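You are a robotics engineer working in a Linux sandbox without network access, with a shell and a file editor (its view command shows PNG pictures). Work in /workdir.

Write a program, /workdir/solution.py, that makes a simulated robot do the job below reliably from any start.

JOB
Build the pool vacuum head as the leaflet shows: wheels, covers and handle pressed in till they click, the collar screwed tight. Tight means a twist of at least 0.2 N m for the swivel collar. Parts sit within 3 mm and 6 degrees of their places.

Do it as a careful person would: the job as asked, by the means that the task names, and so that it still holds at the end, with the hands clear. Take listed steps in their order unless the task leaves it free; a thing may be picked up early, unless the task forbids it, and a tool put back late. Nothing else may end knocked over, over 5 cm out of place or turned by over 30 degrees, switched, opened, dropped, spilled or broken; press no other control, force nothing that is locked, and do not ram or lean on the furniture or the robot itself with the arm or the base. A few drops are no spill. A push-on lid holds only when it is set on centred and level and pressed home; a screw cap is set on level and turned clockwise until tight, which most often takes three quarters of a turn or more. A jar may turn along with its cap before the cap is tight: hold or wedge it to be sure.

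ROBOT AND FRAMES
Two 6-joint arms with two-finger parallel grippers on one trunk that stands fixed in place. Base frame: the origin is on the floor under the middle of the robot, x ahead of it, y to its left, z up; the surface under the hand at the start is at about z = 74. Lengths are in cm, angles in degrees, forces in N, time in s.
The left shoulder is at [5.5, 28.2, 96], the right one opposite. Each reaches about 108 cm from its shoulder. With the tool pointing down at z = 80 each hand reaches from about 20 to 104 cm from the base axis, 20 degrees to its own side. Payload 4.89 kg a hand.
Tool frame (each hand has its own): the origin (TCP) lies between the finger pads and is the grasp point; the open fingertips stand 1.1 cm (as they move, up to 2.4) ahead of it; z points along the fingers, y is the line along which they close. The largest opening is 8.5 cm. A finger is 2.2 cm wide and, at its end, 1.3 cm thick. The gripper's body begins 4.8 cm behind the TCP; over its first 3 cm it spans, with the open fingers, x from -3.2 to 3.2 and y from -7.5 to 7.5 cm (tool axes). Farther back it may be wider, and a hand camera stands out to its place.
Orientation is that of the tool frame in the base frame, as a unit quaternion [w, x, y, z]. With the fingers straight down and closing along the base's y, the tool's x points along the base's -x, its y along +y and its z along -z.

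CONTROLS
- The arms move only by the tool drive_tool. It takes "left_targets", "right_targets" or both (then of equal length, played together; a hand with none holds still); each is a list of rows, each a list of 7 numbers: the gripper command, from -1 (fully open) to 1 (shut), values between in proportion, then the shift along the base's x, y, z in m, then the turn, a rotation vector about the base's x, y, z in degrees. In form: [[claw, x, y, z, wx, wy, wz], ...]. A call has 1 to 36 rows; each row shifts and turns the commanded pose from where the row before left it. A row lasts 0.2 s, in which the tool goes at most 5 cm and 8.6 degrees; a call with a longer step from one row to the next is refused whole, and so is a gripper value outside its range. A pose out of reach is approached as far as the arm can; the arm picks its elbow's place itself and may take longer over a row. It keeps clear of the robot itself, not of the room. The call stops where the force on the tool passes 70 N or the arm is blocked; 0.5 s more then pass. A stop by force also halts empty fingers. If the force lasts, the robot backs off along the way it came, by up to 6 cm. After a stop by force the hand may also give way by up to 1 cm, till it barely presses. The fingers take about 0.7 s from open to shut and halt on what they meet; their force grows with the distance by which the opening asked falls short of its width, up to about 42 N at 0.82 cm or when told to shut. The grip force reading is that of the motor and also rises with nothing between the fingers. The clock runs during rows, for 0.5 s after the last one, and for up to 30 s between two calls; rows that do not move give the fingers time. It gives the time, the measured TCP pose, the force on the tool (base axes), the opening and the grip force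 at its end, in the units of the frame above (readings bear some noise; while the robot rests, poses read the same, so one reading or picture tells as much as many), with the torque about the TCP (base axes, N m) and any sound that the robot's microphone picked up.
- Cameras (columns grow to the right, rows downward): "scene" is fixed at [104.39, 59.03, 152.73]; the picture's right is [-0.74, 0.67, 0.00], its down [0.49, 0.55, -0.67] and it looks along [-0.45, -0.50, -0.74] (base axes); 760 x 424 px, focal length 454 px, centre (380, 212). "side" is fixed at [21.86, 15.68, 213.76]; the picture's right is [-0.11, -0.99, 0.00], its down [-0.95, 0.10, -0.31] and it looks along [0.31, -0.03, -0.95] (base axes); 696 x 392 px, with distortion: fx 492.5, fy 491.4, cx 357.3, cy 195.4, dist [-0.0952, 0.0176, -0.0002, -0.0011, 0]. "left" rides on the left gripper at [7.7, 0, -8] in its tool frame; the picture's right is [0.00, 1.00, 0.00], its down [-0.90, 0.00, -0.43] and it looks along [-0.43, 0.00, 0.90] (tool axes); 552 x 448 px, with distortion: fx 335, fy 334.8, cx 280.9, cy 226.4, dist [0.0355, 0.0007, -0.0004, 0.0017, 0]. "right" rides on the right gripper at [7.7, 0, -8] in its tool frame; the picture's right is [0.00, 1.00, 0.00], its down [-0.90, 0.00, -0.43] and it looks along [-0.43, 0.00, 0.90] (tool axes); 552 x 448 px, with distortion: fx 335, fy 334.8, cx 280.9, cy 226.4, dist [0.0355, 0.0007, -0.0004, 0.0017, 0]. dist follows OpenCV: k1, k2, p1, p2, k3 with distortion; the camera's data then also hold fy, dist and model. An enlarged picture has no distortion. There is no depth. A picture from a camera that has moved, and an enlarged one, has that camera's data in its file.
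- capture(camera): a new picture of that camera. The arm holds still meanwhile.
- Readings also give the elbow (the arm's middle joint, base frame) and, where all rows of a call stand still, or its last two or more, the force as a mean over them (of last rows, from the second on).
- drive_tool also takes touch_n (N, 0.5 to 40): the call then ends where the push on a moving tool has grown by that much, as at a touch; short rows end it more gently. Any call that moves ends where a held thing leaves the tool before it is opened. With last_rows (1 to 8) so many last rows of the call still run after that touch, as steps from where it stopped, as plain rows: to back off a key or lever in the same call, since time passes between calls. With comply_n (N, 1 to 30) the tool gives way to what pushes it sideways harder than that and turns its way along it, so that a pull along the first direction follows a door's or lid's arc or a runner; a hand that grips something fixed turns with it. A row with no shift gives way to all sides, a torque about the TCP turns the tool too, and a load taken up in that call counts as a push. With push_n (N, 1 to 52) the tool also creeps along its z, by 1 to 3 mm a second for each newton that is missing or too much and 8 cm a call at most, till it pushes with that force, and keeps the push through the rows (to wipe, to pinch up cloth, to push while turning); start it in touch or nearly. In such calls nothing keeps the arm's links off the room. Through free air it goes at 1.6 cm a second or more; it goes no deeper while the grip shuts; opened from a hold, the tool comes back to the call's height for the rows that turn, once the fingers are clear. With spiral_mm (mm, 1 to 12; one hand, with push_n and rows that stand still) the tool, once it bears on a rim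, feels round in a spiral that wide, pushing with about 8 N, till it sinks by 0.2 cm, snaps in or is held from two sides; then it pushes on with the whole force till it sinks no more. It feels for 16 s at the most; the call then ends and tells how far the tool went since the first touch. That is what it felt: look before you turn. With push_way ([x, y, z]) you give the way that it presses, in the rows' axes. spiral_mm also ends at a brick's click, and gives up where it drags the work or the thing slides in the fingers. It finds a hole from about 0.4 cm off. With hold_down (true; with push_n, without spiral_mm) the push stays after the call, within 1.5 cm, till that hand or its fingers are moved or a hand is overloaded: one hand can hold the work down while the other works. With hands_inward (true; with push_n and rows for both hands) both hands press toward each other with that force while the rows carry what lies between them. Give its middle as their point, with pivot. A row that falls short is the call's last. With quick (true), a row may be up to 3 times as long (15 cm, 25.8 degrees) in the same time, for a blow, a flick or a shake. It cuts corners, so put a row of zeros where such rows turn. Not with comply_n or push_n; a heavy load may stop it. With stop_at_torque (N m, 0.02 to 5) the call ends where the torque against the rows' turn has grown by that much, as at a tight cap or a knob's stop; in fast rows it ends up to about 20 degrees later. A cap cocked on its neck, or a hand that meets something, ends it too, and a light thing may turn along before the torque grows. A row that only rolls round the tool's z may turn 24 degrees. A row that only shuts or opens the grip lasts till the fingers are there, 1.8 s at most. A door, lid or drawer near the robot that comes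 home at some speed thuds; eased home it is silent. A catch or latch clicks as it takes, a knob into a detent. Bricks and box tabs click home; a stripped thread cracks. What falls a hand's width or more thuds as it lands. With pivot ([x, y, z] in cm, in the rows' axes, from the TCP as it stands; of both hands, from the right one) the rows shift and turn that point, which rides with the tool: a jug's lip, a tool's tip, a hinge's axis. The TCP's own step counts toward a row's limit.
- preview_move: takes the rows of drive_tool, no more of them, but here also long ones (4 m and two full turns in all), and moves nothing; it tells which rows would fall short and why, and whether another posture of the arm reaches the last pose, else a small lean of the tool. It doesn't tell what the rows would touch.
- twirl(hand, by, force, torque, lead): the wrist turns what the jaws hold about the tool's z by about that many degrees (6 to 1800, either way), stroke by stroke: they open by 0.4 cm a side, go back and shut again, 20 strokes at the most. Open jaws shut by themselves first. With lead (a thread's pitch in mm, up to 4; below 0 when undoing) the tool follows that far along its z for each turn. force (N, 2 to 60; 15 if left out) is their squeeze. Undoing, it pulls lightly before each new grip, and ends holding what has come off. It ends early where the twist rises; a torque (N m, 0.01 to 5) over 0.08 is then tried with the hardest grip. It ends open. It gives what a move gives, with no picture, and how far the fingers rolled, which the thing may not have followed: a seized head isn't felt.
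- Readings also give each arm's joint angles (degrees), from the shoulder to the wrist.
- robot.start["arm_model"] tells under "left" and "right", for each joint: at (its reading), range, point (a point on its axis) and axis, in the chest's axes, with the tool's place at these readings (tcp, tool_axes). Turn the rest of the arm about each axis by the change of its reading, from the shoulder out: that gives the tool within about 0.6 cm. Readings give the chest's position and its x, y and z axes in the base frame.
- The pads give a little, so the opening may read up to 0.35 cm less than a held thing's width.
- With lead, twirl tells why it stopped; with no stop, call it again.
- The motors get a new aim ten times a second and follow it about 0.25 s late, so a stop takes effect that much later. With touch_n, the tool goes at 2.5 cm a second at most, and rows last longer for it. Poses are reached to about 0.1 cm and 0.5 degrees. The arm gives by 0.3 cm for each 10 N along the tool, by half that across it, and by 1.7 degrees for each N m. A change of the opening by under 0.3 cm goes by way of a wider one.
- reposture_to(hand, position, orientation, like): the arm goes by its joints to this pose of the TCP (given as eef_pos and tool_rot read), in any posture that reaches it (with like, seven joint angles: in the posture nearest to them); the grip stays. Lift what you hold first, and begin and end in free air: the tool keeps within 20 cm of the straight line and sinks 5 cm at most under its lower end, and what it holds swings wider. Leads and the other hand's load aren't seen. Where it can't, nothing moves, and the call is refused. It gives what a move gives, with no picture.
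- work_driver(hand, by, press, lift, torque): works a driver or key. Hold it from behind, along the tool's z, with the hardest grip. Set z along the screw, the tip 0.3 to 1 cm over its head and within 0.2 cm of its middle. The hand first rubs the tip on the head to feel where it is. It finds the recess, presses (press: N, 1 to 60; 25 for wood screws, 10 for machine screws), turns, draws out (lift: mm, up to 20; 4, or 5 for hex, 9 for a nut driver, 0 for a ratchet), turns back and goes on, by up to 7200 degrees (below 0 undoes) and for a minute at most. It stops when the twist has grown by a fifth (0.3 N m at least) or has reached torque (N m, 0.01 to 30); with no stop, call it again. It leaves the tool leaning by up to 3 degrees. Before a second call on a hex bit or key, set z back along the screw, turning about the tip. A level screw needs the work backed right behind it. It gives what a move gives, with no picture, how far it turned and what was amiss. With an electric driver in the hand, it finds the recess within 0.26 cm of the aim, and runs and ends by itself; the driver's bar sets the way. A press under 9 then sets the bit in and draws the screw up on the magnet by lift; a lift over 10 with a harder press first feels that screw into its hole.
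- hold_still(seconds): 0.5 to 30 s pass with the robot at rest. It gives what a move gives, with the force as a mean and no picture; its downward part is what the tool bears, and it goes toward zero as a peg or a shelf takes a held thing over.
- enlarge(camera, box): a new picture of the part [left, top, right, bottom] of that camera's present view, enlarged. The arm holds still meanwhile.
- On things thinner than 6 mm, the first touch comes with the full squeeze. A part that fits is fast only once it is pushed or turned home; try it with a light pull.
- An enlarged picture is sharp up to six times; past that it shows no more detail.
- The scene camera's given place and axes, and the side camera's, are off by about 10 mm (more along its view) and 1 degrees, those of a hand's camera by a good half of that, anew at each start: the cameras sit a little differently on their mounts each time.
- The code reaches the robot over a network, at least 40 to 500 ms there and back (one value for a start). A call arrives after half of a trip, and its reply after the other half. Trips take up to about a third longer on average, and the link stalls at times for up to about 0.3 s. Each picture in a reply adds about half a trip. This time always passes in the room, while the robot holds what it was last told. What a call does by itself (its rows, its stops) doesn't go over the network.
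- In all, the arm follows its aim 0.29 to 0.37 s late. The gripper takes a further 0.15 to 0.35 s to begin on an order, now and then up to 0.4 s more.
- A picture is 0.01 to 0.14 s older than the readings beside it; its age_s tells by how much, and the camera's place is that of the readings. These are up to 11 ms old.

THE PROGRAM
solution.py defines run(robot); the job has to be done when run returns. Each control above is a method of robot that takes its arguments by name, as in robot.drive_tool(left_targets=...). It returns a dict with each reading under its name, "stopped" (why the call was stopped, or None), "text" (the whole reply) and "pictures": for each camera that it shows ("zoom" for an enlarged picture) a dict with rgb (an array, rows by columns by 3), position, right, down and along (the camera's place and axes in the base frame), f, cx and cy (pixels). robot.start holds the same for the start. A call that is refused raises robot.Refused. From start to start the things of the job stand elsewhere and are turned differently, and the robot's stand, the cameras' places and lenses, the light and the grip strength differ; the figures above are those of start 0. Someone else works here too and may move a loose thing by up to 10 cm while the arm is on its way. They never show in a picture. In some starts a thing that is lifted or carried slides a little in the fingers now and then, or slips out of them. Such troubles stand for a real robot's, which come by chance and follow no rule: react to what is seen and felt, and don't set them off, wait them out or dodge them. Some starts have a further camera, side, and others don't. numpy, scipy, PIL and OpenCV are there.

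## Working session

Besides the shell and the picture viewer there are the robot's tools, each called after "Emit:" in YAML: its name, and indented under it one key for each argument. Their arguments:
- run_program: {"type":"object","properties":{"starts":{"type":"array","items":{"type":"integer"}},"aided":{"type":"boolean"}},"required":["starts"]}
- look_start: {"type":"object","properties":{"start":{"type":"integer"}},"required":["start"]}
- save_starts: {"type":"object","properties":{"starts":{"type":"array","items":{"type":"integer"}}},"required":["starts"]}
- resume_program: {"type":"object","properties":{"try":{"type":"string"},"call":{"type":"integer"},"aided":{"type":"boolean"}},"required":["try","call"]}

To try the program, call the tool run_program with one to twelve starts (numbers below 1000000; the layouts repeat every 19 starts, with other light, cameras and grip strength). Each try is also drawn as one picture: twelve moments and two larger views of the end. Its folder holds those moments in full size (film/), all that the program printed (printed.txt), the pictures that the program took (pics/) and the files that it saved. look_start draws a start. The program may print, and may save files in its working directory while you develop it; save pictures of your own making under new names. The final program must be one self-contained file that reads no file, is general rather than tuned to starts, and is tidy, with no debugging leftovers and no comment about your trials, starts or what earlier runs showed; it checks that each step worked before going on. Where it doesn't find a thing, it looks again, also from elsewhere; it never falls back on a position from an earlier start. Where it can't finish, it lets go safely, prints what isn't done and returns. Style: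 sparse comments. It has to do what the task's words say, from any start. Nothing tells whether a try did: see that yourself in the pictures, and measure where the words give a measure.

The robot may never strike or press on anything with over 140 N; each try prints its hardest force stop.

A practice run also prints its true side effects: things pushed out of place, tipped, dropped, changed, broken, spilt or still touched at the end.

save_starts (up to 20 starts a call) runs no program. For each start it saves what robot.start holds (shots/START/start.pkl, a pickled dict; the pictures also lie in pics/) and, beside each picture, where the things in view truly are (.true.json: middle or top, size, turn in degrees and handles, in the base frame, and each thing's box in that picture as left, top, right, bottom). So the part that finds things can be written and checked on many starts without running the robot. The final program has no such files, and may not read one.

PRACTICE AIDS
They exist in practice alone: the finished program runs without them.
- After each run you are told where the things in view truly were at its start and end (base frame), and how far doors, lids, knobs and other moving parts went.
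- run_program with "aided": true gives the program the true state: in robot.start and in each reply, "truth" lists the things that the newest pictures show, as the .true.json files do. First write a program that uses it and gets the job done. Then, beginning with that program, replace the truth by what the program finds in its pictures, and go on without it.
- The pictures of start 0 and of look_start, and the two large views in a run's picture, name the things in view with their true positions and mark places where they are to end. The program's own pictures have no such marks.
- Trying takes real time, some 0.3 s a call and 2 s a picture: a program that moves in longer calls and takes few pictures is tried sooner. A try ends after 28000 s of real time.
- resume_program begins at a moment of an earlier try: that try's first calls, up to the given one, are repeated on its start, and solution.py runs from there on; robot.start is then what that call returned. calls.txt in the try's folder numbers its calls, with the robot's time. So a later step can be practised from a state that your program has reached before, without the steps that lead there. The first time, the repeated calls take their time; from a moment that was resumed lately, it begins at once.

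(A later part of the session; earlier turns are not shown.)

```bash
cd /workdir; sed -n 260,530p src/g_job.py; cat tmp/dev.py tmp/ex8.py; cat tmp/lib.py tmp/sub.py
```

```text
            scene.lose(part)
            raise Trouble('the fingers met something on the way down')
        held = inverse(plan.grasp)
        hand.grip(0)
        held[[0, 2], 3] = (inverse(hand.T) @ part.T)[[0, 2], 3]
        hand.part, hand.width = Part(part.kind, held), plan.width
        scene.loose.remove(part)
        DEBUG('  gap', hand.gap, inverse(hand.T)[:3] @ goal[:, 3])
        if not hand.holds:
            raise Trouble('the fingers did not close on it')

    def set_down(self, hand, spots):
        scene, part = self.scene, hand.part
        _, target = Planner(scene, hand).placing(part.kind, inverse(part.T), hand.width, spots)
        if target is None:
            raise Trouble('there is nowhere to set it down')
        self.travel(hand, above(target @ inverse(part.T), 4.5))
        self.see_held(hand, self.look(hand), 0)
        goal = target @ inverse(part.T)
        hand.go(above(goal, 1.5), 0.5, touch_n=TOUCH)
        if not -1 < self.lower(hand, goal, 1.5, 0.15, 1.2) < 0.8 or not hand.holds:
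            raise Trouble('it did not come down on the table')
        scene.loose.append(Part(part.kind, target))
        self.let_go(hand)

    def line_up(self, hand, seat):
        """Holds the part over its seat and looks at both; returns the tool's pose that seats it."""
        scene, part = self.scene, hand.part
        for _ in range(3):
            goal = seat_goal(scene, seat, max(part.kind.lean, 30))
            _, target = Planner(scene, hand).placing(part.kind, inverse(part.T), hand.width, goal)
            if target is None:
                raise Trouble('this grasp does not reach the seat')
            target = inverse(scene.plate) @ target
            highest = max(apply(T, shape.skin)[:, 2].max() for shape, T in [(PLATE, scene.plate)] + scene.on_plate())
            hover = above(scene.plate @ target, highest + 0.7 - part.kind.shape.lowest(scene.plate @ target))
            hover = hover @ inverse(part.T)
            if np.linalg.norm((hover - hand.T)[:2]) < 0.6:
                hand.go(hover, 1.5)
            else:
                self.travel(hand, hover)
            view = self.look(hand)
            if not hand.holds:
                raise Trouble('it slipped out')
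            bias = self.see_plate(view, [(part.kind.shape, hand.T @ part.T)])
            if bias is None:
                self.relocate_plate(hand)
                continue
            self.see_held(hand, view, bias)
            goal = scene.plate @ target @ inverse(part.T)
            if np.linalg.norm((goal - hand.T)[:3, :3]) < 0.15:
                return goal
        raise Trouble('it could not be lined up with its seat')

    def press(self, hand, goal):
        """Presses ever harder till the part clicks."""
        for force in (10, 20, 30):
            if 'snap' in hand.heard or not hand.holds:
                break
            hand.follow([above(hand.aim, -z) for z in np.arange(0.1, 0.9 + force / 25, 0.1)], touch_n=force)
            DEBUG('  press', force, hand.T[:3, 3] - goal[:3, 3], hand.read('ft_force'), hand.heard)

    def insert(self, hand, seat):
        kind = hand.part.kind
        for _ in range(4):
            goal = self.line_up(hand, seat)
            hand.heard = ''
            if hand.go(above(goal, kind.rise + 0.4), 0.5, touch_n=TOUCH):
                DEBUG('  early touch', hand.T[:3, 3] - goal[:3, 3])
                continue
            high = self.lower(hand, goal, kind.rise + 0.4, 0.14, 0.6)
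            DEBUG('  lowered', high, hand.T[:3, 3] - goal[:3, 3], hand.read('ft_force'), hand.heard)
            if kind.clicks and -0.6 < high < 0.9:
                self.press(hand, goal)
            if 'snap' in hand.heard:
                return
            if not hand.holds:
                raise Trouble('it slipped out')
            if not kind.clicks and -0.3 < high < 0.17:
                return
            self.back_off(hand, goal[2, 3] + kind.rise + 0.6 - hand.T[2, 3])
        self.scene.loosen(self.scene.unfastened(seat))
        raise Trouble('it would not go in')

    def mount(self, plan, seat):
        self.pick(plan)
        self.insert(plan.hand, seat)
        self.scene.fitted.append(Part(plan.part.kind, seat))
        self.let_go(plan.hand)
        self.inspect(plan.hand, seat)

    def hold_plate(self, hand, beside):
        rest = Planner(self.scene, hand, beside=beside).rest_on_plate()
        if rest is None:
            raise Trouble('the other hand finds no hold on the plate')
        hand.opening = 0
        self.move(hand, above(rest, 5), beside=beside)
        if not -0.5 < self.lower(hand, rest, 5, 0.25, 0.8) < 0.5:
            raise Trouble('the other hand missed the plate')
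        hand.drive([np.zeros(6)] * 6, push_n=HOLD_DOWN, push_way=[0, 0, -1], hold_down=True)
        DEBUG('  holding', hand.T[:3, 3] - rest[:3, 3], hand.read('ft_force'), lean_of(rest))

    def screw(self, hand, grasp):
        """Turns the collar, with the grasp given in the plate's frame; True where the twist rose as it should."""
        self.see_plate(self.look(hand))
        goal = self.scene.plate @ grasp
        hand.go(above(goal, 4.5), 2)
        if self.lower(hand, goal, 4.5, 0.3) > 0.2:
            raise Trouble('the fingers met something on the way down')
        stopped, _ = hand.twirl(by=1200, force=25, torque=TORQUE, lead=PITCH)
        return 'torque' in str(stopped)

    def collar_height(self, hand, collar):
        scene = self.scene
        view, bias = self.view_of_seat(hand, collar.T)
        others, heights = scene.on_plate([collar]), np.arange(COLLAR_TIGHT - 0.2, COLLAR_SET_ON + 0.3, 0.05)
        scores = [agreement(COLLAR.shape, scene.plate @ pose((*BOSS, z + bias)), [view], others) for z in heights]
        DEBUG('  collar', np.array(scores), heights[np.argmax(scores)])
        return heights[np.argmax(scores)]

    def tighten(self):
        """Screws the collar home while the other hand keeps the plate from turning along."""
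        scene = self.scene
        collar = next(part for part in scene.fitted if part.kind is COLLAR)
        boss, ends = (scene.plate @ collar.T)[:3, 3], apply(scene.plate, np.array([15 * EX, -15 * EX]))
        beside = [(TWIRLING, above(scene.plate, z), 1.0) for z in (0, LIFT)]
        first = self.nearer_hand(boss)
        for hand, other in sorted(itertools.permutations(self.hands), key=lambda pair: pair[0] is not first):
            planner = Planner(scene, hand, [collar])
            goal = planner.over_collar(collar)
            if (goal is not None and TWIRLING.room(scene.plate, planner.movable) > 1
                    and Planner(scene, other, beside=beside).rest_on_plate() is not None):
                break
        else:
            if not self.relay(scene.loose, first, [boss, *ends]):
                raise Trouble('there is no room for it')
            return
        DEBUG('tighten', hand.side, 't', self.rig.reading['t'], 'call', len(_LOG))
        grasp = inverse(scene.plate) @ goal
        hand.opening = COLLAR.grips[0][2] + RELEASE
        self.travel(hand, above(goal, LIFT))
        self.inspect(hand, collar.T)
        self.travel(hand, above(scene.plate @ grasp, LIFT))
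        try:
            self.hold_plate(other, beside)
            resisted = self.screw(hand, grasp)
        finally:
            for each in (other, hand):
                if each.T[2, 3] < scene.table + 10:
                    self.back_off(each, LIFT)
            self.move(other, self.home(other), beside=beside)
        collar.T = pose((*BOSS, self.collar_height(hand, collar)))
        self.tight = resisted and collar.T[2, 3] < COLLAR_TIGHT + 0.27
        if not self.tight:
            raise Trouble('the collar is not tight yet')

    # ---- deciding

    def cheapest(self, parts, goal_for, ignored=()):
        best = None
        for part in parts:
            goal = goal_for(part)
            for hand in sorted(self.hands, key=lambda hand: np.linalg.norm(hand.base - part.T[:3, 3])):
                change = 3 * (hand is not self.rig.mover)
                plan = Planner(self.scene, hand, [part, *ignored]).plan(part, goal, best.cost - change if best else np.inf)
                best = plan._replace(cost=plan.cost + change) if plan else best
        return best

    def relay(self, parts, fitter, away_from=()):
        """Sets one of the parts down elsewhere, within the fitter's reach; False where none can be taken."""
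        plan = self.cheapest(parts, lambda part: table_goal(self.scene, part, fitter, [part.T[:3, 3], *away_from]))
        if plan:
            DEBUG('relay', plan.part.kind.name, plan.hand.side, plan.part.T[:3, 3], plan.target[:3, 3], 'call', len(_LOG))
            places = [plan.part.T[:3, 3], *away_from]
            self.pick(plan)
            self.set_down(plan.hand, table_goal(self.scene, plan.part, fitter, places))
        return bool(plan)

    def make_room(self, parts, goal_for, seat_place):
        """Moves a neighbour that keeps one of the parts from its goal; False where there is none."""
        for part in parts:
            places = [part.T[:3, 3], seat_place]
            near = [other for other in self.scene.loose
                    if other is not part and np.linalg.norm(other.T[:3, 3] - places, axis=1).min() < 20]
            if near and self.cheapest([part], goal_for, near):
                for other in near[:]:
                    fewer = [each for each in near if each is not other]
                    near = fewer if fewer and self.cheapest([part], goal_for, fewer) else near
                if self.relay(near, self.nearer_hand(near[0].T[:3, 3]), places):
                    return True
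        return False

    def advance(self, kind):
        """Fits one part of the kind, or else moves a part so that this can be done."""
        scene = self.scene
        self.find_missing(kind)
        parts = [part for part in scene.loose if part.kind is kind]
        strays = [part for part in parts if PLATE.distance(apply(inverse(scene.plate), part.T[None, :3, 3]))[0] < 2
                  and kind.shape.lowest(part.T) > scene.table + 0.5]
        parts = strays[:1] or parts
        middle = pose(np.mean([part.T[:3, 3] for part in parts], 0))
        seat = (min if strays else max)(scene.open_seats(kind), key=lambda seat: apart(scene.plate @ seat, middle))
        goal, place = seat_goal(scene, seat, kind.lean), (scene.plate @ seat)[:3, 3]
        fitter = min(self.hands, key=lambda hand: np.linalg.norm(hand.base - place))
        if plan := self.cheapest(parts, lambda _: goal):
            DEBUG(kind.name, plan.hand.side, plan.part.T[:3, 3], 'cost', plan.cost, 'lean', lean_of(plan.part.T @ plan.grasp), lean_of(plan.target @ plan.grasp), 't', self.rig.reading['t'], 'call', len(_LOG))
            self.mount(plan, seat)
        elif not (self.make_room(parts, lambda _: goal, place) or self.relay(parts, fitter)
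                  or self.make_room(parts, lambda part: table_goal(scene, part, fitter, [part.T[:3, 3]]), place)):
            raise Trouble('there is no way to take hold of it')

    def recover(self):
        """Gets the hands empty and off the work, noting where a dropped part is to be sought."""
        for hand in self.hands:
            for _ in range(2):
                if hand.holds:
                    try:
                        self.set_down(hand, table_goal(self.scene, Part(hand.part.kind, hand.T), hand))
                    except Trouble as trouble:
                        print(f'setting down: {trouble}')
            if hand.holds:
                self.lower(hand, hand.aim, 0, 0.4, hand.T[2, 3] - self.scene.table)
            if hand.part:
                self.scene.leads.insert(0, (hand.lately @ hand.part.T)[:3, 3])
                hand.grip(max(hand.gap, hand.width) + RELEASE)
                hand.part = None
            if hand.T[2, 3] < self.scene.table + 12:
                self.back_off(hand, LIFT)

    def steps_left(self):
        """What is still to do, in the leaflet's order: (name, action, most tries)."""
        steps = []
        for kind in KINDS:
            if self.scene.open_seats(kind):
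                steps.append((f'fitting the {kind.name}', functools.partial(self.advance, kind), 3 * len(kind.seats) + 7))
            if kind is COLLAR and not self.tight:
                steps.append(('tightening the collar', self.tighten, 5))
        return steps

    def build(self):
        self.survey()
        tries = Counter()
        while steps := self.steps_left():
            name, act, most_tries = steps[0]
            tries[name] += 1
            if tries[name] > most_tries:
                raise Trouble(f'{name} failed too often')
            try:
                act()
            except Trouble as trouble:
                print(f'{name}: {trouble}')
                self.recover()

    def withdraw(self):
        self.recover()
        for hand in sorted(self.hands, key=lambda hand: hand is not self.rig.mover):
            self.park(hand)


def run(robot):
    job = Job(robot)
    for stage in (job.build, job.withdraw):
        try:
            stage()
        except Trouble as trouble:
            print(f'Stopped: {trouble}')
    left = [name for name, _, _ in job.steps_left()]
    print('Not done: ' + ', '.join(left) if left else 'The vacuum head is built.')


import pickle as _pickle, time as _time, traceback as _traceback
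np.set_printoptions(suppress=True, linewidth=200, legacy='1.25')
_OUT = []
def DEBUG(*a):
    _OUT.append(' '.join(str(np.round(x, 2) if isinstance(x, (np.ndarray, float, np.floating)) else x) for x in a))
_print = print
def print(*a):
    DEBUG('!!', *a, 'call', len(_LOG)); _print(*a)
_run = run
class _Logged:
    def __init__(s, robot):
        s._r = robot; s.start = robot.start; s.Refused = robot.Refused; s.log = [('start', {}, robot.start)]
    def __getattr__(s, name):
        f = getattr(s._r, name)
        def g(**k):
            try: r = f(**k)
            except s.Refused as e:
                s.log.append((name, k, {'refused': str(e)})); raise
            s.log.append((name, k, r)); return r
        return g
_Job_init = Job.__init__
def _init(self, robot):
    _Job_init(self, robot); globals()['_JOB'] = self
Job.__init__ = _init
def run(robot):
    w = _Logged(robot); t0 = _time.process_time(); w0 = _time.time()
    globals()['_LOG'] = w.log
    try: _run(w)
    except BaseException: print(_traceback.format_exc()[-900:])
    finally:
        _pickle.dump(w.log, open('log.pkl', 'wb'))
        j = _JOB; sc = j.scene
        _pickle.dump(dict(plate=sc.plate, top=sc.top, fixtures=[('LEAFLET' if s is LEAFLET else 'HOLDER', T, p) for s, T, p in sc.fixtures],
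            loose=[(p.kind.name, p.T) for p in sc.loose], fitted=[(p.kind.name, p.T) for p in sc.fitted], mover=j.rig.mover and j.rig.mover.side,
            hands={h.side: dict(mount=h.mount, opening=h.opening, aim=h.aim, width=h.width, part=h.part and (h.part.kind.name, h.part.T)) for h in j.hands}), open('state.pkl', 'wb'))
        open('debug.txt', 'w').write('\n'.join(_OUT) + '\n')
        _print('calls', len(w.log), 'cpu %.0f' % (_time.process_time() - t0), 'wall %.0f' % (_time.time() - w0), 't', j.rig.reading['t'])
_PENDING = {k.name for k in KINDS}
_RNG = np.random.default_rng(int(_time.time() * 1e3) % 2 ** 31)
_follow = Hand.follow
def follow(self, poses, **o):
    if self.part and self.part.kind.name in _PENDING and len(poses) > 6 and not o:
        _PENDING.discard(self.part.kind.name)
        k = int(_RNG.integers(2, len(poses) - 2)); self.take_over()
        path = [self.aim] + poses[:k + 4]; keep = self.opening
        rows = [[1.0 if i < k else 1 - 2 * min(self.width + 1.5, 8.5) / 8.5, *map(float, np.r_[(B[:3, 3] - A[:3, 3]) / 100, turn_vector(B[:3, :3] @ A[:3, :3].T)])]
                for i, (A, B) in enumerate(zip(path, path[1:]))]
        self.rig.call('drive_tool', **{f'{self.side}_targets': rows[:36]})
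        self.lately = path[min(k + 1, len(path) - 1)]; self.aim = self.T; self.grip(0)
        r = self.rig.call('capture', camera='scene')
        DEBUG('DROP', self.part.kind.name, 'at', self.lately[:3, 3], [(t['centre'], t['yaw'], t['tilt']) for t in r.get('truth') or [] if t['name'].endswith(self.part.kind.name)])
        return 'dropped by the test'
    return _follow(self, poses, **o)
Hand.follow = follow
def build(self):
    self.survey()
    tries = Counter()
    while steps := [s for s in self.steps_left() if tries[s[0]] < s[2] and ('tight' not in s[0] or not self.scene.open_seats(COLLAR))]:
        name, act, most = steps[0]; tries[name] += 1
        try: act()
        except Trouble as trouble:
            if 'by the test' not in str(trouble): print(f'{name[12:]}: {str(trouble)[:70]}')
            tries[name] += 2 * ('none is' in str(trouble) or 'no way' in str(trouble))
            self.recover()
Job.build = build
import pickle,json,time,glob,sys,os
from PIL import Image
for _f in sorted(glob.glob('/workdir/src/[a-y]_*.py')): exec(compile(open(_f).read(),_f,'exec'))
def truth(s,cam='scene'):
    return json.load(open(f'/workdir/shots/{s%19}/pics/000_{cam}.true.json'))['things']
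class Rb:
    Refused=RuntimeError
def start(s): return pickle.load(open(f'/workdir/shots/{s}/start.pkl','rb'))
def drawn(v,things,k=1,mask=False):
    im=cv2.resize(np.clip(v.smooth,0,255).astype('u1'),None,fx=k,fy=k,interpolation=cv2.INTER_CUBIC)
    if mask:
        m=cv2.resize(v.blocked,None,fx=k,fy=k)>0; im[m]=(im[m]*0.6+[100,100,0]).astype('u1')
    for sh,T in things:
        _,px,_,_=v.outline(sh,T)
        for p in px: cv2.circle(im,tuple(int(x) for x in ((p+.5)*k-.5)*16),10,(255,0,0),-1,cv2.LINE_AA,4)
    return im
def sheet(ims,name,n=3):
    h=max(i.shape[0] for i in ims); w=max(i.shape[1] for i in ims); out=np.zeros((h*-(-len(ims)//n),w*n,3),'u1')
    for k,i in enumerate(ims): out[k//n*h:k//n*h+i.shape[0],k%n*w:k%n*w+i.shape[1]]=i
    Image.fromarray(out).save(name)
def load(run):
    log=pickle.load(open(f'/workdir/runs/{run}/log.pkl','rb')); rb=Rb(); rb.start=log[0][2]; rig=Rig(rb)
    H={s:Hand(rig,s) for s in('left','right')}; V={'left':[],'right':[]}
    for n,k,r in log[1:]:
        if 'left_eef_pos' in r: rig.reading=r
        if n=='capture': V[k['camera']].append(H[k['camera']].view(r['pictures'][k['camera']]))
    return log,rig,H,V
def calibrated(run):
    fn=f'/workdir/tmp/cal_{run}.pkl'; log,rig,H,V=load(run)
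    if os.path.exists(fn): m,T=pickle.load(open(fn,'rb'))
    else:
        tr=[x for x in log[0][2]['truth'] if 'plate' in x['name']][0]; near=pose([*tr['centre'][:2],75.4],turn(EZ,tr['yaw']))
        for s in V: T=calibrate(PLATE,[plate_in(v,near) for v in V[s][:4]],V[s][:4])
        m={s:H[s].mount for s in H}; pickle.dump((m,T),open(fn,'wb'))
    for s in H:
        H[s].mount[:]=m[s]
        for v in V[s]: v.update()
    return log,rig,H,V,T
def painted(v):
    c=v.colours; im=np.zeros(v.smooth.shape,'u1')
    for k,col in dict(table=(0,90,0),blue=(0,0,255),wood=(160,90,0),grey=(130,130,130),white=(255,255,255)).items(): im[c[k]]=col
    im[c['dark']&c['grey']]=(70,0,70); return im
def DEBUG(*a): print(*[np.round(x,2) if isinstance(x,(np.ndarray,float,np.floating)) else x for x in a])
NAMES={'wheel':'wheel','weight':'weight','cover':'cover','swivel':'swivel','collar':'collar','handle':'handle'}
def compare(scene,things):
    out=[]
    for t in things:
        n=t['name'].split()[-1]
        if n not in NAMES: continue
        p=min(scene.loose,key=lambda p:np.linalg.norm(p.T[:3,3]-t['centre'])); d=p.T[:3,3]-t['centre']
        per={'wheel':180,'weight':180,'cover':90,'handle':180}.get(n); dy=((yaw_of(p.T)-t['yaw']+per/2)%per-per/2) if per else 0
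        ok=p.kind.name==n and np.linalg.norm(d)<.35 and abs(dy)<6
        out.append(f"{n}:{np.linalg.norm(d):.2f}/{dy:.0f}"+('' if ok else f' BAD({p.kind.name} {d.round(1)} tilt {angle_between(p.T[:3,2],EZ):.0f} true {t["tilt"]})'))
    print(' '.join(out))
np.set_printoptions(suppress=True,linewidth=200,legacy='1.25')

KN={k.name:k for k in KINDS}
def replay(run):
    """yields (index, hand, view, reply) for each capture, with final mounts"""
    log=pickle.load(open(f'/workdir/runs/{run}/log.pkl','rb')); st=pickle.load(open(f'/workdir/runs/{run}/state.pkl','rb'))
    rb=Rb(); rb.start=log[0][2]; rig=Rig(rb); H={s:Hand(rig,s) for s in('left','right')}
    for s in H: H[s].mount[:]=st['hands'][s]['mount']
    for i,(n,k,r) in enumerate(log):
        if 'left_eef_pos' in r: rig.reading=r
        if n=='capture' and k['camera'] in H: yield i,H[k['camera']],(lambda h=H[k['camera']],p=r['pictures'][k['camera']]:h.view(p)),r
def true_parts(r):
    return [(KN[t['name'].split()[-1]],pose(t['centre'],turn(EZ,t['yaw'])),t) for t in r.get('truth') or [] if t['name'].split()[-1] in KN]
def crop(v,things,point,half=70,k=4):
    im=drawn(v,things,k); c=(v.project(point)[0]*k).astype(int); im=np.pad(im,((400,400),(400,400),(0,0)))
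    return im[c[1]+400-half*k:c[1]+400+half*k,c[0]+400-half*k:c[0]+400+half*k]
def sub(fn, a, b, n=1):
    fn='/workdir/src/'+[f for f in __import__('os').listdir('/workdir/src') if f.startswith(fn)][0]
    s=open(fn).read(); assert s.count(a)==n,(fn,a,s.count(a)); open(fn,'w').write(s.replace(a,b))
def between(fn, a, b, new):
    fn='/workdir/src/'+[f for f in __import__('os').listdir('/workdir/src') if f.startswith(fn)][0]
    s=open(fn).read(); i=s.index(a); j=s.index(b,i) if b else len(s); open(fn,'w').write(s[:i]+new+s[j:])
```

```bash
cd /workdir; ls runs | tail -20; for s in 2 6; do echo "=== $s"; grep -v '^  plate\|^  held\|^  lowered\|^  press\|^  gap\|^  seated\|^  refine\|^calib\|^fixture' runs/014_start$s/debug.txt | cut -c1-220 | awk 'NR>14' | tail -70; done
```

```text
012_start3
012_start5
013_start10
013_start11
013_start12
013_start13
013_start18
013_start4
013_start6
013_start7
013_start8
013_start9
014_start0
014_start14
014_start15
014_start16
014_start17
014_start2
014_start6
014_start9
=== 2
DROP wheel at [60.91 18.6  84.07] [([79.9, 37.1, 76.0], -107.0, 0), ([60.1, 20.8, 76.0], -56.0, 8), ([87.3, -6.5, 76.0], 93.0, 0), ([95.5, 12.5, 76.0], 16.0, 0)]
seed [67.92  6.17] 3 [(0.21, 'wheel'), (0.2, 'wheel'), (0.18, 'wheel'), (0.16, 'wheel'), (0.13, 'wheel'), (0.13, 'wheel')]
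seed [75.94 34.48] 1 [(0.33, 'wheel'), (0.22, 'wheel'), (0.18, 'wheel'), (0.18, 'wheel'), (0.17, 'wheel'), (0.09, 'wheel')]
seed [60.41 20.73] 3 [(0.44, 'wheel'), (0.43, 'wheel'), (0.2, 'wheel'), (0.16, 'wheel'), (0.15, 'wheel'), (0.14, 'wheel')]
wheel left [80.03 37.06 76.03] cost 4.95 lean 0.0 0.09 t 110.4 call 54
wheel right [87.32 -6.63 76.03] cost 9.82 lean 0.0 0.0 t 138.5 call 66
wheel right [60.11 20.67 76.03] cost 4.52 lean 0.0 0.0 t 167.9 call 79
wheel left [95.6  12.3  76.03] cost 18.18 lean 24.0 0.0 t 191.0 call 91
weight left [ 62.24 -25.47  74.93] cost 6.29 lean 0.0 0.0 t 221.0 call 104
DROP weight at [72.86 -0.55 83.25] [([70.7, -42.5, 74.9], 121.0, 0), ([72.1, -1.8, 76.3], -67.0, 0), ([87.2, -46.9, 74.9], -138.0, 0), ([70.2, -23.5, 74.9], -178.0, 0)]
seed [72.28 -2.1 ] 3 [(0.73, 'weight'), (0.73, 'weight'), (0.28, 'weight'), (0.28, 'weight'), (0.17, 'weight'), (0.16, 'weight')]
weight left [72.11 -1.88 76.33] cost 30.96 lean 10.0 10.0 t 249.6 call 120
weight right [ 87.04 -47.    74.93] cost 11.75 lean 0.0 0.0 t 270.4 call 132
weight right [ 70.16 -23.55  74.93] cost 5.28 lean 0.0 0.0 t 298.1 call 145
weight right [ 70.61 -42.58  74.93] cost 13.55 lean 0.0 0.0 t 321.1 call 157
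cover right [ 68.52 -34.99  75.18] cost 2.09 lean 0.0 0.0 t 343.0 call 169
DROP cover at [ 70.46 -21.49  82.64] [([80.1, -31.2, 75.1], -139.0, 0), ([71.5, -23.5, 75.1], 0.0, 0)]
seed [ 71.47 -23.29] 3 [(0.67, 'cover'), (0.43, 'cover'), (0.19, 'cover'), (0.16, 'cover'), (0.16, 'cover'), (0.14, 'cover')]
cover right [ 80.05 -31.25  75.18] cost 2.64 lean 0.0 0.0 t 369.1 call 185
cover right [ 71.5  -23.48  75.18] cost 2.03 lean 0.0 0.0 t 391.8 call 197
swivel right [93.58  0.36 76.03] cost 28.9 lean 20.0 20.0 t 412.8 call 209
DROP swivel at [81.89 -2.1  83.32] [([86.4, -2.1, 76.0], 102.0, 93)]
seed [86.34 -2.03] 3 [(0.39, 'swivel'), (0.32, 'swivel'), (0.13, 'swivel'), (0.12, 'swivel')]
relay swivel right [86.5  -2.16 76.18] [ 79.88 -30.01  76.03] call 225
!! swivel: it is not where it was call 227
seed [86.54 -2.24] 3 [(0.34, 'swivel'), (0.32, 'swivel'), (0.15, 'swivel'), (0.14, 'swivel')]
seed [68.7   5.84] 1 [(0.08, 'swivel'), (0.04, 'swivel'), (0.03, 'swivel'), (0.03, 'swivel')]
seed [76.86 14.24] 1 [(0.29, 'swivel'), (0.18, 'swivel'), (0.1, 'swivel'), (0.01, 'swivel')]
seed [84.92 -2.17] 3 [(0.41, 'swivel'), (0.4, 'swivel'), (0.25, 'swivel'), (0.13, 'swivel')]
relay swivel right [86.32 -2.17 76.18] [ 79.88 -30.01  76.18] call 240
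relay swivel right [ 79.88 -30.01  76.18] [ 88.88 -45.01  76.18] call 251
relay swivel right [ 88.88 -45.01  76.18] [ 73.88 -54.01  76.18] call 262
relay swivel right [ 79.88 -30.01  76.18] [ 88.88 -45.01  76.18] call 273
relay swivel right [ 88.88 -45.01  76.18] [ 73.88 -54.01  76.18] call 284
relay swivel right [ 79.88 -30.01  76.18] [ 70.88 -45.01  76.18] call 295
relay swivel right [ 88.88 -45.01  76.18] [ 73.88 -54.01  76.18] call 306
relay swivel right [ 73.88 -54.01  76.18] [ 88.88 -45.01  76.03] call 317
collar right [ 90.55 -33.7   74.94] cost 4.06 lean 0.0 0.0 t 631.1 call 328
DROP collar at [ 84.92 -21.41  82.55] [([86.0, -21.3, 74.9], 107.0, 0)]
seed [ 85.79 -21.39] 3 [(0.66, 'collar'), (0.4, 'collar'), (0.14, 'collar'), (0.1, 'collar')]
collar right [ 86.05 -21.36  74.94] cost 4.03 lean 0.0 0.0 t 656.6 call 344
tighten right t 681.1 call 356
  holding [ 0.07  0.03 -0.08] [-4.0, 0.6, 15.1] 25.0
  twirl the twist at the wrist rose to the torque asked for 920.0  [76.55 -3.13 78.34] 7.3
  collar [0.48 0.52 0.55 0.56 0.54 0.51 0.47 0.45 0.43 0.41 0.4  0.38 0.36 0.34 0.32 0.29 0.27 0.25 0.22 0.2  0.18] 1.25
handle left [72.24 32.42 79.93] cost 0.63 lean 0.0 0.0 t 783.1 call 370
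DROP handle at [69.73 10.22 89.6 ] [([44.7, 11.9, 1.3], -53.0, 90)]
seed [68.34  5.03] 3 [(0.14, 'handle'), (0.13, 'handle'), (0.13, 'handle'), (0.13, 'handle'), (0.12, 'handle'), (0.11, 'handle'), (0.11, 'handle'), (0.1, 'handle'), (0.09, 'handle')]
seed [68.27  6.07] 3 [(0.19, 'handle'), (0.18, 'handle'), (0.15, 'handle'), (0.15, 'handle'), (0.15, 'handle'), (0.14, 'handle'), (0.12, 'handle'), (0.12, 'handle'), (0.11, 'handle'), (0.11, 'handle'), (0.11, 'handle'), 
seed [68.27  5.27] 3 [(0.07, 'handle'), (0.06, 'handle'), (0.06, 'handle'), (0.06, 'handle'), (0.06, 'handle'), (0.06, 'handle'), (0.06, 'handle'), (0.06, 'handle'), (0.06, 'handle'), (0.05, 'handle')]
!! handle: none is to be seen call 409
seed [68.3   6.44] 3 [(0.21, 'handle'), (0.16, 'handle'), (0.16, 'handle'), (0.16, 'handle'), (0.16, 'handle'), (0.15, 'handle'), (0.13, 'handle'), (0.13, 'handle'), (0.12, 'handle'), (0.12, 'handle'), (0.12, 'handle'), 
seed [71.3  15.04] 2 [(0.09, 'handle'), (0.09, 'handle'), (0.06, 'handle'), (0.06, 'handle'), (0.05, 'handle'), (0.05, 'handle'), (0.05, 'handle'), (0.05, 'handle'), (0.05, 'handle')]
seed [68.3   5.99] 3 [(0.09, 'handle'), (0.09, 'handle'), (0.09, 'handle'), (0.09, 'handle'), (0.08, 'handle'), (0.08, 'handle'), (0.08, 'handle'), (0.08, 'handle'), (0.08, 'handle'), (0.06, 'handle')]
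seed [68.48  5.18] 3 [(0.17, 'handle'), (0.16, 'handle'), (0.15, 'handle'), (0.14, 'handle'), (0.14, 'handle'), (0.14, 'handle'), (0.13, 'handle'), (0.12, 'handle'), (0.12, 'handle'), (0.11, 'handle')]
seed [68.28  4.78] 3 [(0.12, 'handle'), (0.1, 'handle'), (0.1, 'handle'), (0.09, 'handle'), (0.09, 'handle'), (0.09, 'handle'), (0.09, 'handle'), (0.08, 'handle'), (0.07, 'handle')]
!! handle: none is to be seen call 446
seed [68.17  6.13] 3 [(0.17, 'handle'), (0.16, 'handle'), (0.15, 'handle'), (0.14, 'handle'), (0.14, 'handle'), (0.14, 'handle'), (0.13, 'handle'), (0.12, 'handle'), (0.12, 'handle'), (0.12, 'handle'), (0.12, 'handle'), 
seed [68.33  5.61] 3 [(0.1, 'handle'), (0.1, 'handle'), (0.09, 'handle'), (0.09, 'handle'), (0.08, 'handle'), (0.08, 'handle'), (0.07, 'handle'), (0.07, 'handle'), (0.06, 'handle'), (0.06, 'handle'), (0.06, 'handle')]
!! handle: none is to be seen call 469
!! Not done: fitting the swivel, fitting the handle call 470
=== 6
seed [70.42  1.84] 2 [(0.09, 'swivel'), (0.06, 'wheel'), (0.06, 'wheel'), (0.05, 'wheel'), (0.04, 'swivel'), (0.03, 'wheel'), (0.03, 'wheel'), (0.03, 'wheel')]
seed [84.36 -0.57] 2 [(0.29, 'swivel'), (0.22, 'swivel'), (0.21, 'swivel'), (0.19, 'wheel'), (0.19, 'wheel'), (0.19, 'swivel'), (0.16, 'wheel'), (0.16, 'wheel'), (0.15, 'swivel'), (0.13, 'swivel')]
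seed [84.46 -0.63] 3 [(0.21, 'wheel'), (0.18, 'wheel'), (0.17, 'swivel'), (0.17, 'swivel'), (0.16, 'swivel'), (0.15, 'swivel'), (0.15, 'wheel'), (0.14, 'wheel'), (0.11, 'wheel')]
seed [70.55  2.67] 2 [(0.08, 'swivel'), (0.08, 'wheel'), (0.06, 'wheel'), (0.05, 'wheel'), (0.05, 'wheel'), (0.04, 'wheel'), (0.04, 'wheel'), (0.03, 'swivel')]
seed [84.23 -0.67] 2 [(0.29, 'swivel'), (0.22, 'swivel'), (0.2, 'wheel'), (0.18, 'wheel'), (0.17, 'swivel'), (0.17, 'swivel'), (0.16, 'wheel'), (0.16, 'swivel'), (0.1, 'wheel')]
seed [84.52 -0.78] 3 [(0.24, 'wheel'), (0.23, 'wheel'), (0.22, 'wheel'), (0.18, 'swivel'), (0.16, 'swivel'), (0.16, 'swivel'), (0.16, 'swivel'), (0.12, 'wheel'), (0.12, 'wheel')]
!! swivel: none is to be seen call 447
seed [84.52 -0.68] 3 [(0.21, 'swivel'), (0.21, 'swivel'), (0.21, 'wheel'), (0.21, 'swivel'), (0.18, 'wheel'), (0.18, 'wheel'), (0.17, 'wheel'), (0.16, 'swivel'), (0.13, 'wheel')]
seed [84.54 -0.71] 3 [(0.24, 'wheel'), (0.23, 'wheel'), (0.22, 'wheel'), (0.18, 'swivel'), (0.16, 'swivel'), (0.15, 'swivel'), (0.15, 'swivel'), (0.14, 'wheel'), (0.13, 'wheel')]
!! swivel: none is to be seen call 471
collar right [89.85 -3.06 74.95] cost 18.65 lean 10.0 10.0 t 923.7 call 471
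!! collar: the fingers met something on the way down call 475
seed [87.95 -2.17] 3 [(0.47, 'collar'), (0.29, 'collar'), (0.13, 'swivel'), (0.12, 'swivel'), (0.09, 'wheel'), (0.08, 'wheel'), (0.08, 'wheel'), (0.08, 'wheel'), (0.08, 'wheel'), (0.08, 'wheel')]
seed [84.59 -0.8 ] 3 [(0.19, 'swivel'), (0.19, 'wheel'), (0.19, 'wheel'), (0.18, 'swivel'), (0.16, 'wheel'), (0.15, 'wheel'), (0.15, 'swivel'), (0.13, 'swivel'), (0.12, 'wheel'), (0.12, 'wheel'), (0.11, 'swivel')]
seed [78.4  -6.72] 3 [(0.21, 'wheel'), (0.2, 'wheel'), (0.17, 'swivel'), (0.17, 'wheel'), (0.17, 'wheel'), (0.16, 'swivel'), (0.11, 'swivel'), (0.1, 'swivel')]
seed [ 75.32 -19.99] 1 [(0.27, 'wheel'), (0.2, 'wheel'), (0.18, 'wheel'), (0.15, 'wheel'), (0.11, 'swivel'), (0.09, 'swivel'), (0.06, 'swivel'), (0.05, 'wheel')]
seed [84.63 -0.74] 3 [(0.2, 'swivel'), (0.19, 'swivel'), (0.17, 'wheel'), (0.17, 'swivel'), (0.17, 'wheel'), (0.16, 'wheel'), (0.16, 'wheel'), (0.15, 'wheel'), (0.13, 'wheel'), (0.12, 'swivel')]
seed [84.12 -2.39] 1 [(0.32, 'swivel'), (0.31, 'wheel'), (0.28, 'swivel'), (0.26, 'wheel'), (0.24, 'wheel'), (0.23, 'wheel'), (0.22, 'wheel'), (0.2, 'wheel')]
seed [84.64 -0.77] 3 [(0.24, 'wheel'), (0.23, 'wheel'), (0.18, 'swivel'), (0.17, 'swivel'), (0.17, 'swivel'), (0.16, 'swivel'), (0.14, 'wheel'), (0.14, 'wheel')]
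seed [84.46 -0.85] 3 [(0.22, 'wheel'), (0.21, 'wheel'), (0.19, 'swivel'), (0.18, 'swivel'), (0.15, 'swivel'), (0.15, 'wheel'), (0.15, 'wheel'), (0.14, 'swivel'), (0.14, 'swivel')]
collar right [89.95 -3.08 74.95] cost 18.65 lean 10.0 10.0 t 999.1 call 506
!! collar: the fingers met something on the way down call 510
seed [87.81 -2.14] 3 [(0.47, 'collar'), (0.25, 'collar'), (0.14, 'swivel'), (0.12, 'swivel'), (0.1, 'wheel'), (0.1, 'wheel'), (0.09, 'wheel'), (0.09, 'wheel'), (0.08, 'wheel'), (0.08, 'wheel'), (0.08, 'wheel')]
seed [84.57 -0.8 ] 3 [(0.17, 'wheel'), (0.17, 'swivel'), (0.17, 'swivel'), (0.16, 'swivel'), (0.16, 'wheel'), (0.13, 'wheel'), (0.13, 'wheel'), (0.12, 'wheel'), (0.1, 'wheel')]
seed [78.53 -6.59] 3 [(0.19, 'wheel'), (0.18, 'wheel'), (0.17, 'swivel'), (0.17, 'wheel'), (0.15, 'wheel'), (0.14, 'swivel'), (0.11, 'swivel'), (0.1, 'swivel')]
seed [ 75.32 -19.99] 1 [(0.23, 'wheel'), (0.2, 'wheel'), (0.16, 'wheel'), (0.15, 'wheel'), (0.08, 'swivel'), (0.05, 'swivel'), (0.05, 'wheel'), (0.05, 'swivel')]
seed [84.56 -0.91] 3 [(0.19, 'swivel'), (0.17, 'wheel'), (0.17, 'wheel'), (0.17, 'swivel'), (0.16, 'swivel'), (0.16, 'swivel'), (0.15, 'wheel'), (0.14, 'wheel'), (0.14, 'wheel')]
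seed [83.92 -2.54] 2 [(0.3, 'wheel'), (0.28, 'wheel'), (0.28, 'swivel'), (0.23, 'wheel'), (0.19, 'wheel'), (0.19, 'swivel'), (0.18, 'wheel'), (0.18, 'wheel')]
seed [84.46 -0.8 ] 3 [(0.2, 'wheel'), (0.2, 'wheel'), (0.18, 'wheel'), (0.17, 'swivel'), (0.16, 'swivel'), (0.16, 'swivel'), (0.14, 'swivel'), (0.14, 'wheel'), (0.14, 'wheel')]
seed [84.58 -0.98] 3 [(0.24, 'swivel'), (0.21, 'wheel'), (0.19, 'swivel'), (0.18, 'swivel'), (0.18, 'wheel'), (0.18, 'swivel'), (0.17, 'wheel'), (0.17, 'swivel'), (0.15, 'wheel')]
collar right [89.94 -3.1  74.95] cost 18.65 lean 10.0 10.0 t 1072.8 call 541
!! collar: the fingers met something on the way down call 545
seed [87.84 -2.13] 3 [(0.5, 'collar'), (0.33, 'collar'), (0.3, 'swivel'), (0.19, 'swivel'), (0.16, 'swivel'), (0.15, 'swivel'), (0.1, 'wheel'), (0.09, 'wheel'), (0.08, 'wheel')]
seed [84.69 -0.59] 3 [(0.3, 'swivel'), (0.22, 'wheel'), (0.21, 'wheel'), (0.19, 'swivel'), (0.16, 'swivel'), (0.14, 'swivel'), (0.14, 'swivel'), (0.13, 'wheel'), (0.11, 'wheel')]
seed [ 75.3  -20.01] 1 [(0.23, 'wheel'), (0.2, 'wheel'), (0.16, 'wheel'), (0.14, 'wheel'), (0.08, 'swivel'), (0.05, 'swivel'), (0.05, 'swivel'), (0.05, 'wheel')]
seed [84.03 -2.54] 2 [(0.27, 'swivel'), (0.26, 'wheel'), (0.24, 'swivel'), (0.24, 'wheel'), (0.21, 'wheel'), (0.19, 'wheel'), (0.19, 'wheel'), (0.18, 'wheel'), (0.17, 'swivel')]
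seed [84.55 -1.  ] 3 [(0.21, 'swivel'), (0.2, 'wheel'), (0.18, 'wheel'), (0.18, 'swivel'), (0.18, 'wheel'), (0.17, 'swivel'), (0.17, 'swivel'), (0.17, 'wheel'), (0.15, 'swivel'), (0.15, 'wheel'), (0.14, 'wheel')]
collar right [89.95 -3.07 74.95] cost 18.65 lean 10.0 10.0 t 1120.8 call 564
!! collar: the fingers met something on the way down call 568
seed [87.79 -2.16] 3 [(0.5, 'collar'), (0.34, 'collar'), (0.3, 'swivel'), (0.18, 'swivel'), (0.18, 'swivel'), (0.17, 'swivel'), (0.1, 'wheel'), (0.09, 'wheel'), (0.07, 'wheel')]
seed [84.69 -0.59] 3 [(0.31, 'swivel'), (0.22, 'swivel'), (0.2, 'wheel'), (0.17, 'swivel'), (0.17, 'swivel'), (0.17, 'swivel'), (0.14, 'swivel'), (0.12, 'wheel'), (0.12, 'wheel'), (0.11, 'wheel')]
seed [ 75.3 -20. ] 1 [(0.23, 'wheel'), (0.16, 'wheel'), (0.15, 'wheel'), (0.14, 'wheel'), (0.1, 'swivel'), (0.1, 'swivel'), (0.09, 'swivel'), (0.05, 'swivel')]
seed [84.15 -2.69] 2 [(0.33, 'swivel'), (0.31, 'wheel'), (0.26, 'wheel'), (0.25, 'wheel'), (0.23, 'wheel'), (0.21, 'swivel'), (0.2, 'swivel'), (0.19, 'wheel'), (0.19, 'wheel')]
seed [84.52 -1.13] 3 [(0.29, 'swivel'), (0.22, 'swivel'), (0.2, 'wheel'), (0.19, 'swivel'), (0.18, 'wheel'), (0.17, 'swivel'), (0.17, 'wheel'), (0.15, 'swivel'), (0.15, 'swivel'), (0.15, 'wheel'), (0.14, 'wheel')]
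collar right [89.94 -3.1  74.95] cost 18.65 lean 10.0 10.0 t 1169.9 call 587
!! collar: the fingers met something on the way down call 591
seed [87.94 -2.22] 3 [(0.45, 'collar'), (0.28, 'collar'), (0.28, 'swivel'), (0.26, 'wheel'), (0.24, 'wheel'), (0.18, 'swivel'), (0.12, 'swivel'), (0.1, 'wheel'), (0.09, 'wheel')]
seed [84.66 -0.91] 3 [(0.28, 'swivel'), (0.2, 'swivel'), (0.2, 'wheel'), (0.19, 'swivel'), (0.19, 'swivel'), (0.19, 'swivel'), (0.18, 'wheel'), (0.18, 'swivel'), (0.18, 'wheel'), (0.17, 'wheel'), (0.16, 'wheel'), (0.14, 
seed [78.36 -6.82] 3 [(0.2, 'wheel'), (0.19, 'wheel'), (0.18, 'wheel'), (0.17, 'wheel'), (0.15, 'swivel'), (0.14, 'swivel'), (0.11, 'swivel'), (0.08, 'swivel')]
seed [ 75.32 -19.98] 1 [(0.26, 'wheel'), (0.22, 'wheel'), (0.2, 'wheel'), (0.15, 'wheel'), (0.1, 'swivel'), (0.08, 'swivel'), (0.07, 'swivel'), (0.05, 'swivel')]
seed [84.61 -0.95] 3 [(0.23, 'swivel'), (0.21, 'swivel'), (0.19, 'wheel'), (0.18, 'wheel'), (0.18, 'swivel'), (0.16, 'wheel'), (0.16, 'wheel'), (0.16, 'wheel')]
seed [84.18 -2.7 ] 2 [(0.35, 'swivel'), (0.33, 'swivel'), (0.29, 'wheel'), (0.28, 'wheel'), (0.26, 'wheel'), (0.25, 'wheel'), (0.24, 'wheel'), (0.23, 'swivel'), (0.22, 'swivel'), (0.22, 'wheel'), (0.22, 'swivel'), (0.19,
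collar right [89.93 -3.08 74.95] cost 27.41 lean 10.0 10.0 t 1231.2 call 616
DROP collar at [80.94 -5.74 85.03] [([80.7, -7.2, 77.9], -88.0, 2)]
seed [81.08 -6.85] 3 [(0.27, 'collar'), (0.2, 'collar'), (0.19, 'wheel'), (0.18, 'wheel'), (0.17, 'wheel'), (0.17, 'wheel'), (0.16, 'wheel'), (0.11, 'wheel'), (0.1, 'wheel')]
seed [87.92  0.63] 2 [(0.14, 'wheel'), (0.13, 'wheel'), (0.12, 'wheel'), (0.11, 'wheel'), (0.1, 'wheel'), (0.09, 'wheel'), (0.09, 'wheel'), (0.09, 'wheel'), (0.07, 'wheel'), (0.04, 'collar'), (0.03, 'collar'), (0.01, 'co
seed [80.98 -6.88] 3 [(0.5, 'collar'), (0.18, 'collar'), (0.14, 'collar'), (0.13, 'wheel'), (0.11, 'wheel'), (0.09, 'wheel'), (0.08, 'wheel'), (0.07, 'wheel'), (0.05, 'wheel')]
collar right [81.15 -6.89 77.3 ] cost 19.44 lean 15.52 10.0 t 1276.5 call 638
tighten right t 1315.5 call 655
  holding [ 0.01 -0.02 -0.09] [-4.1, 0.9, 14.7] 25.0
  twirl the twist at the wrist rose to the torque asked for 899.0  [78.24 -7.02 78.53] 7.37
relocate 0.68 [75.25 -6.67 75.43] -99.26
  collar [0.61 0.65 0.68 0.69 0.67 0.64 0.59 0.55 0.5  0.47 0.45 0.43 0.41 0.39 0.36 0.33 0.31 0.28 0.25 0.23 0.21] 1.25
handle left [77.4  33.73 79.94] cost 3.46 lean 0.0 0.0 t 1423.5 call 673
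DROP handle at [75.58 23.88 89.57] [([71.1, 9.8, 76.7], -25.0, 90)]
seed [72.43 12.7 ] 3 [(0.38, 'handle'), (0.38, 'handle'), (0.3, 'handle'), (0.21, 'handle'), (0.18, 'handle'), (0.18, 'wheel'), (0.16, 'wheel'), (0.14, 'wheel'), (0.14, 'wheel'), (0.11, 'wheel')]
!! handle: there is no way to take hold of it call 689
!! handle: there is no way to take hold of it call 689
!! handle: there is no way to take hold of it call 689
!! Not done: fitting the wheel, fitting the swivel, fitting the handle call 690
```

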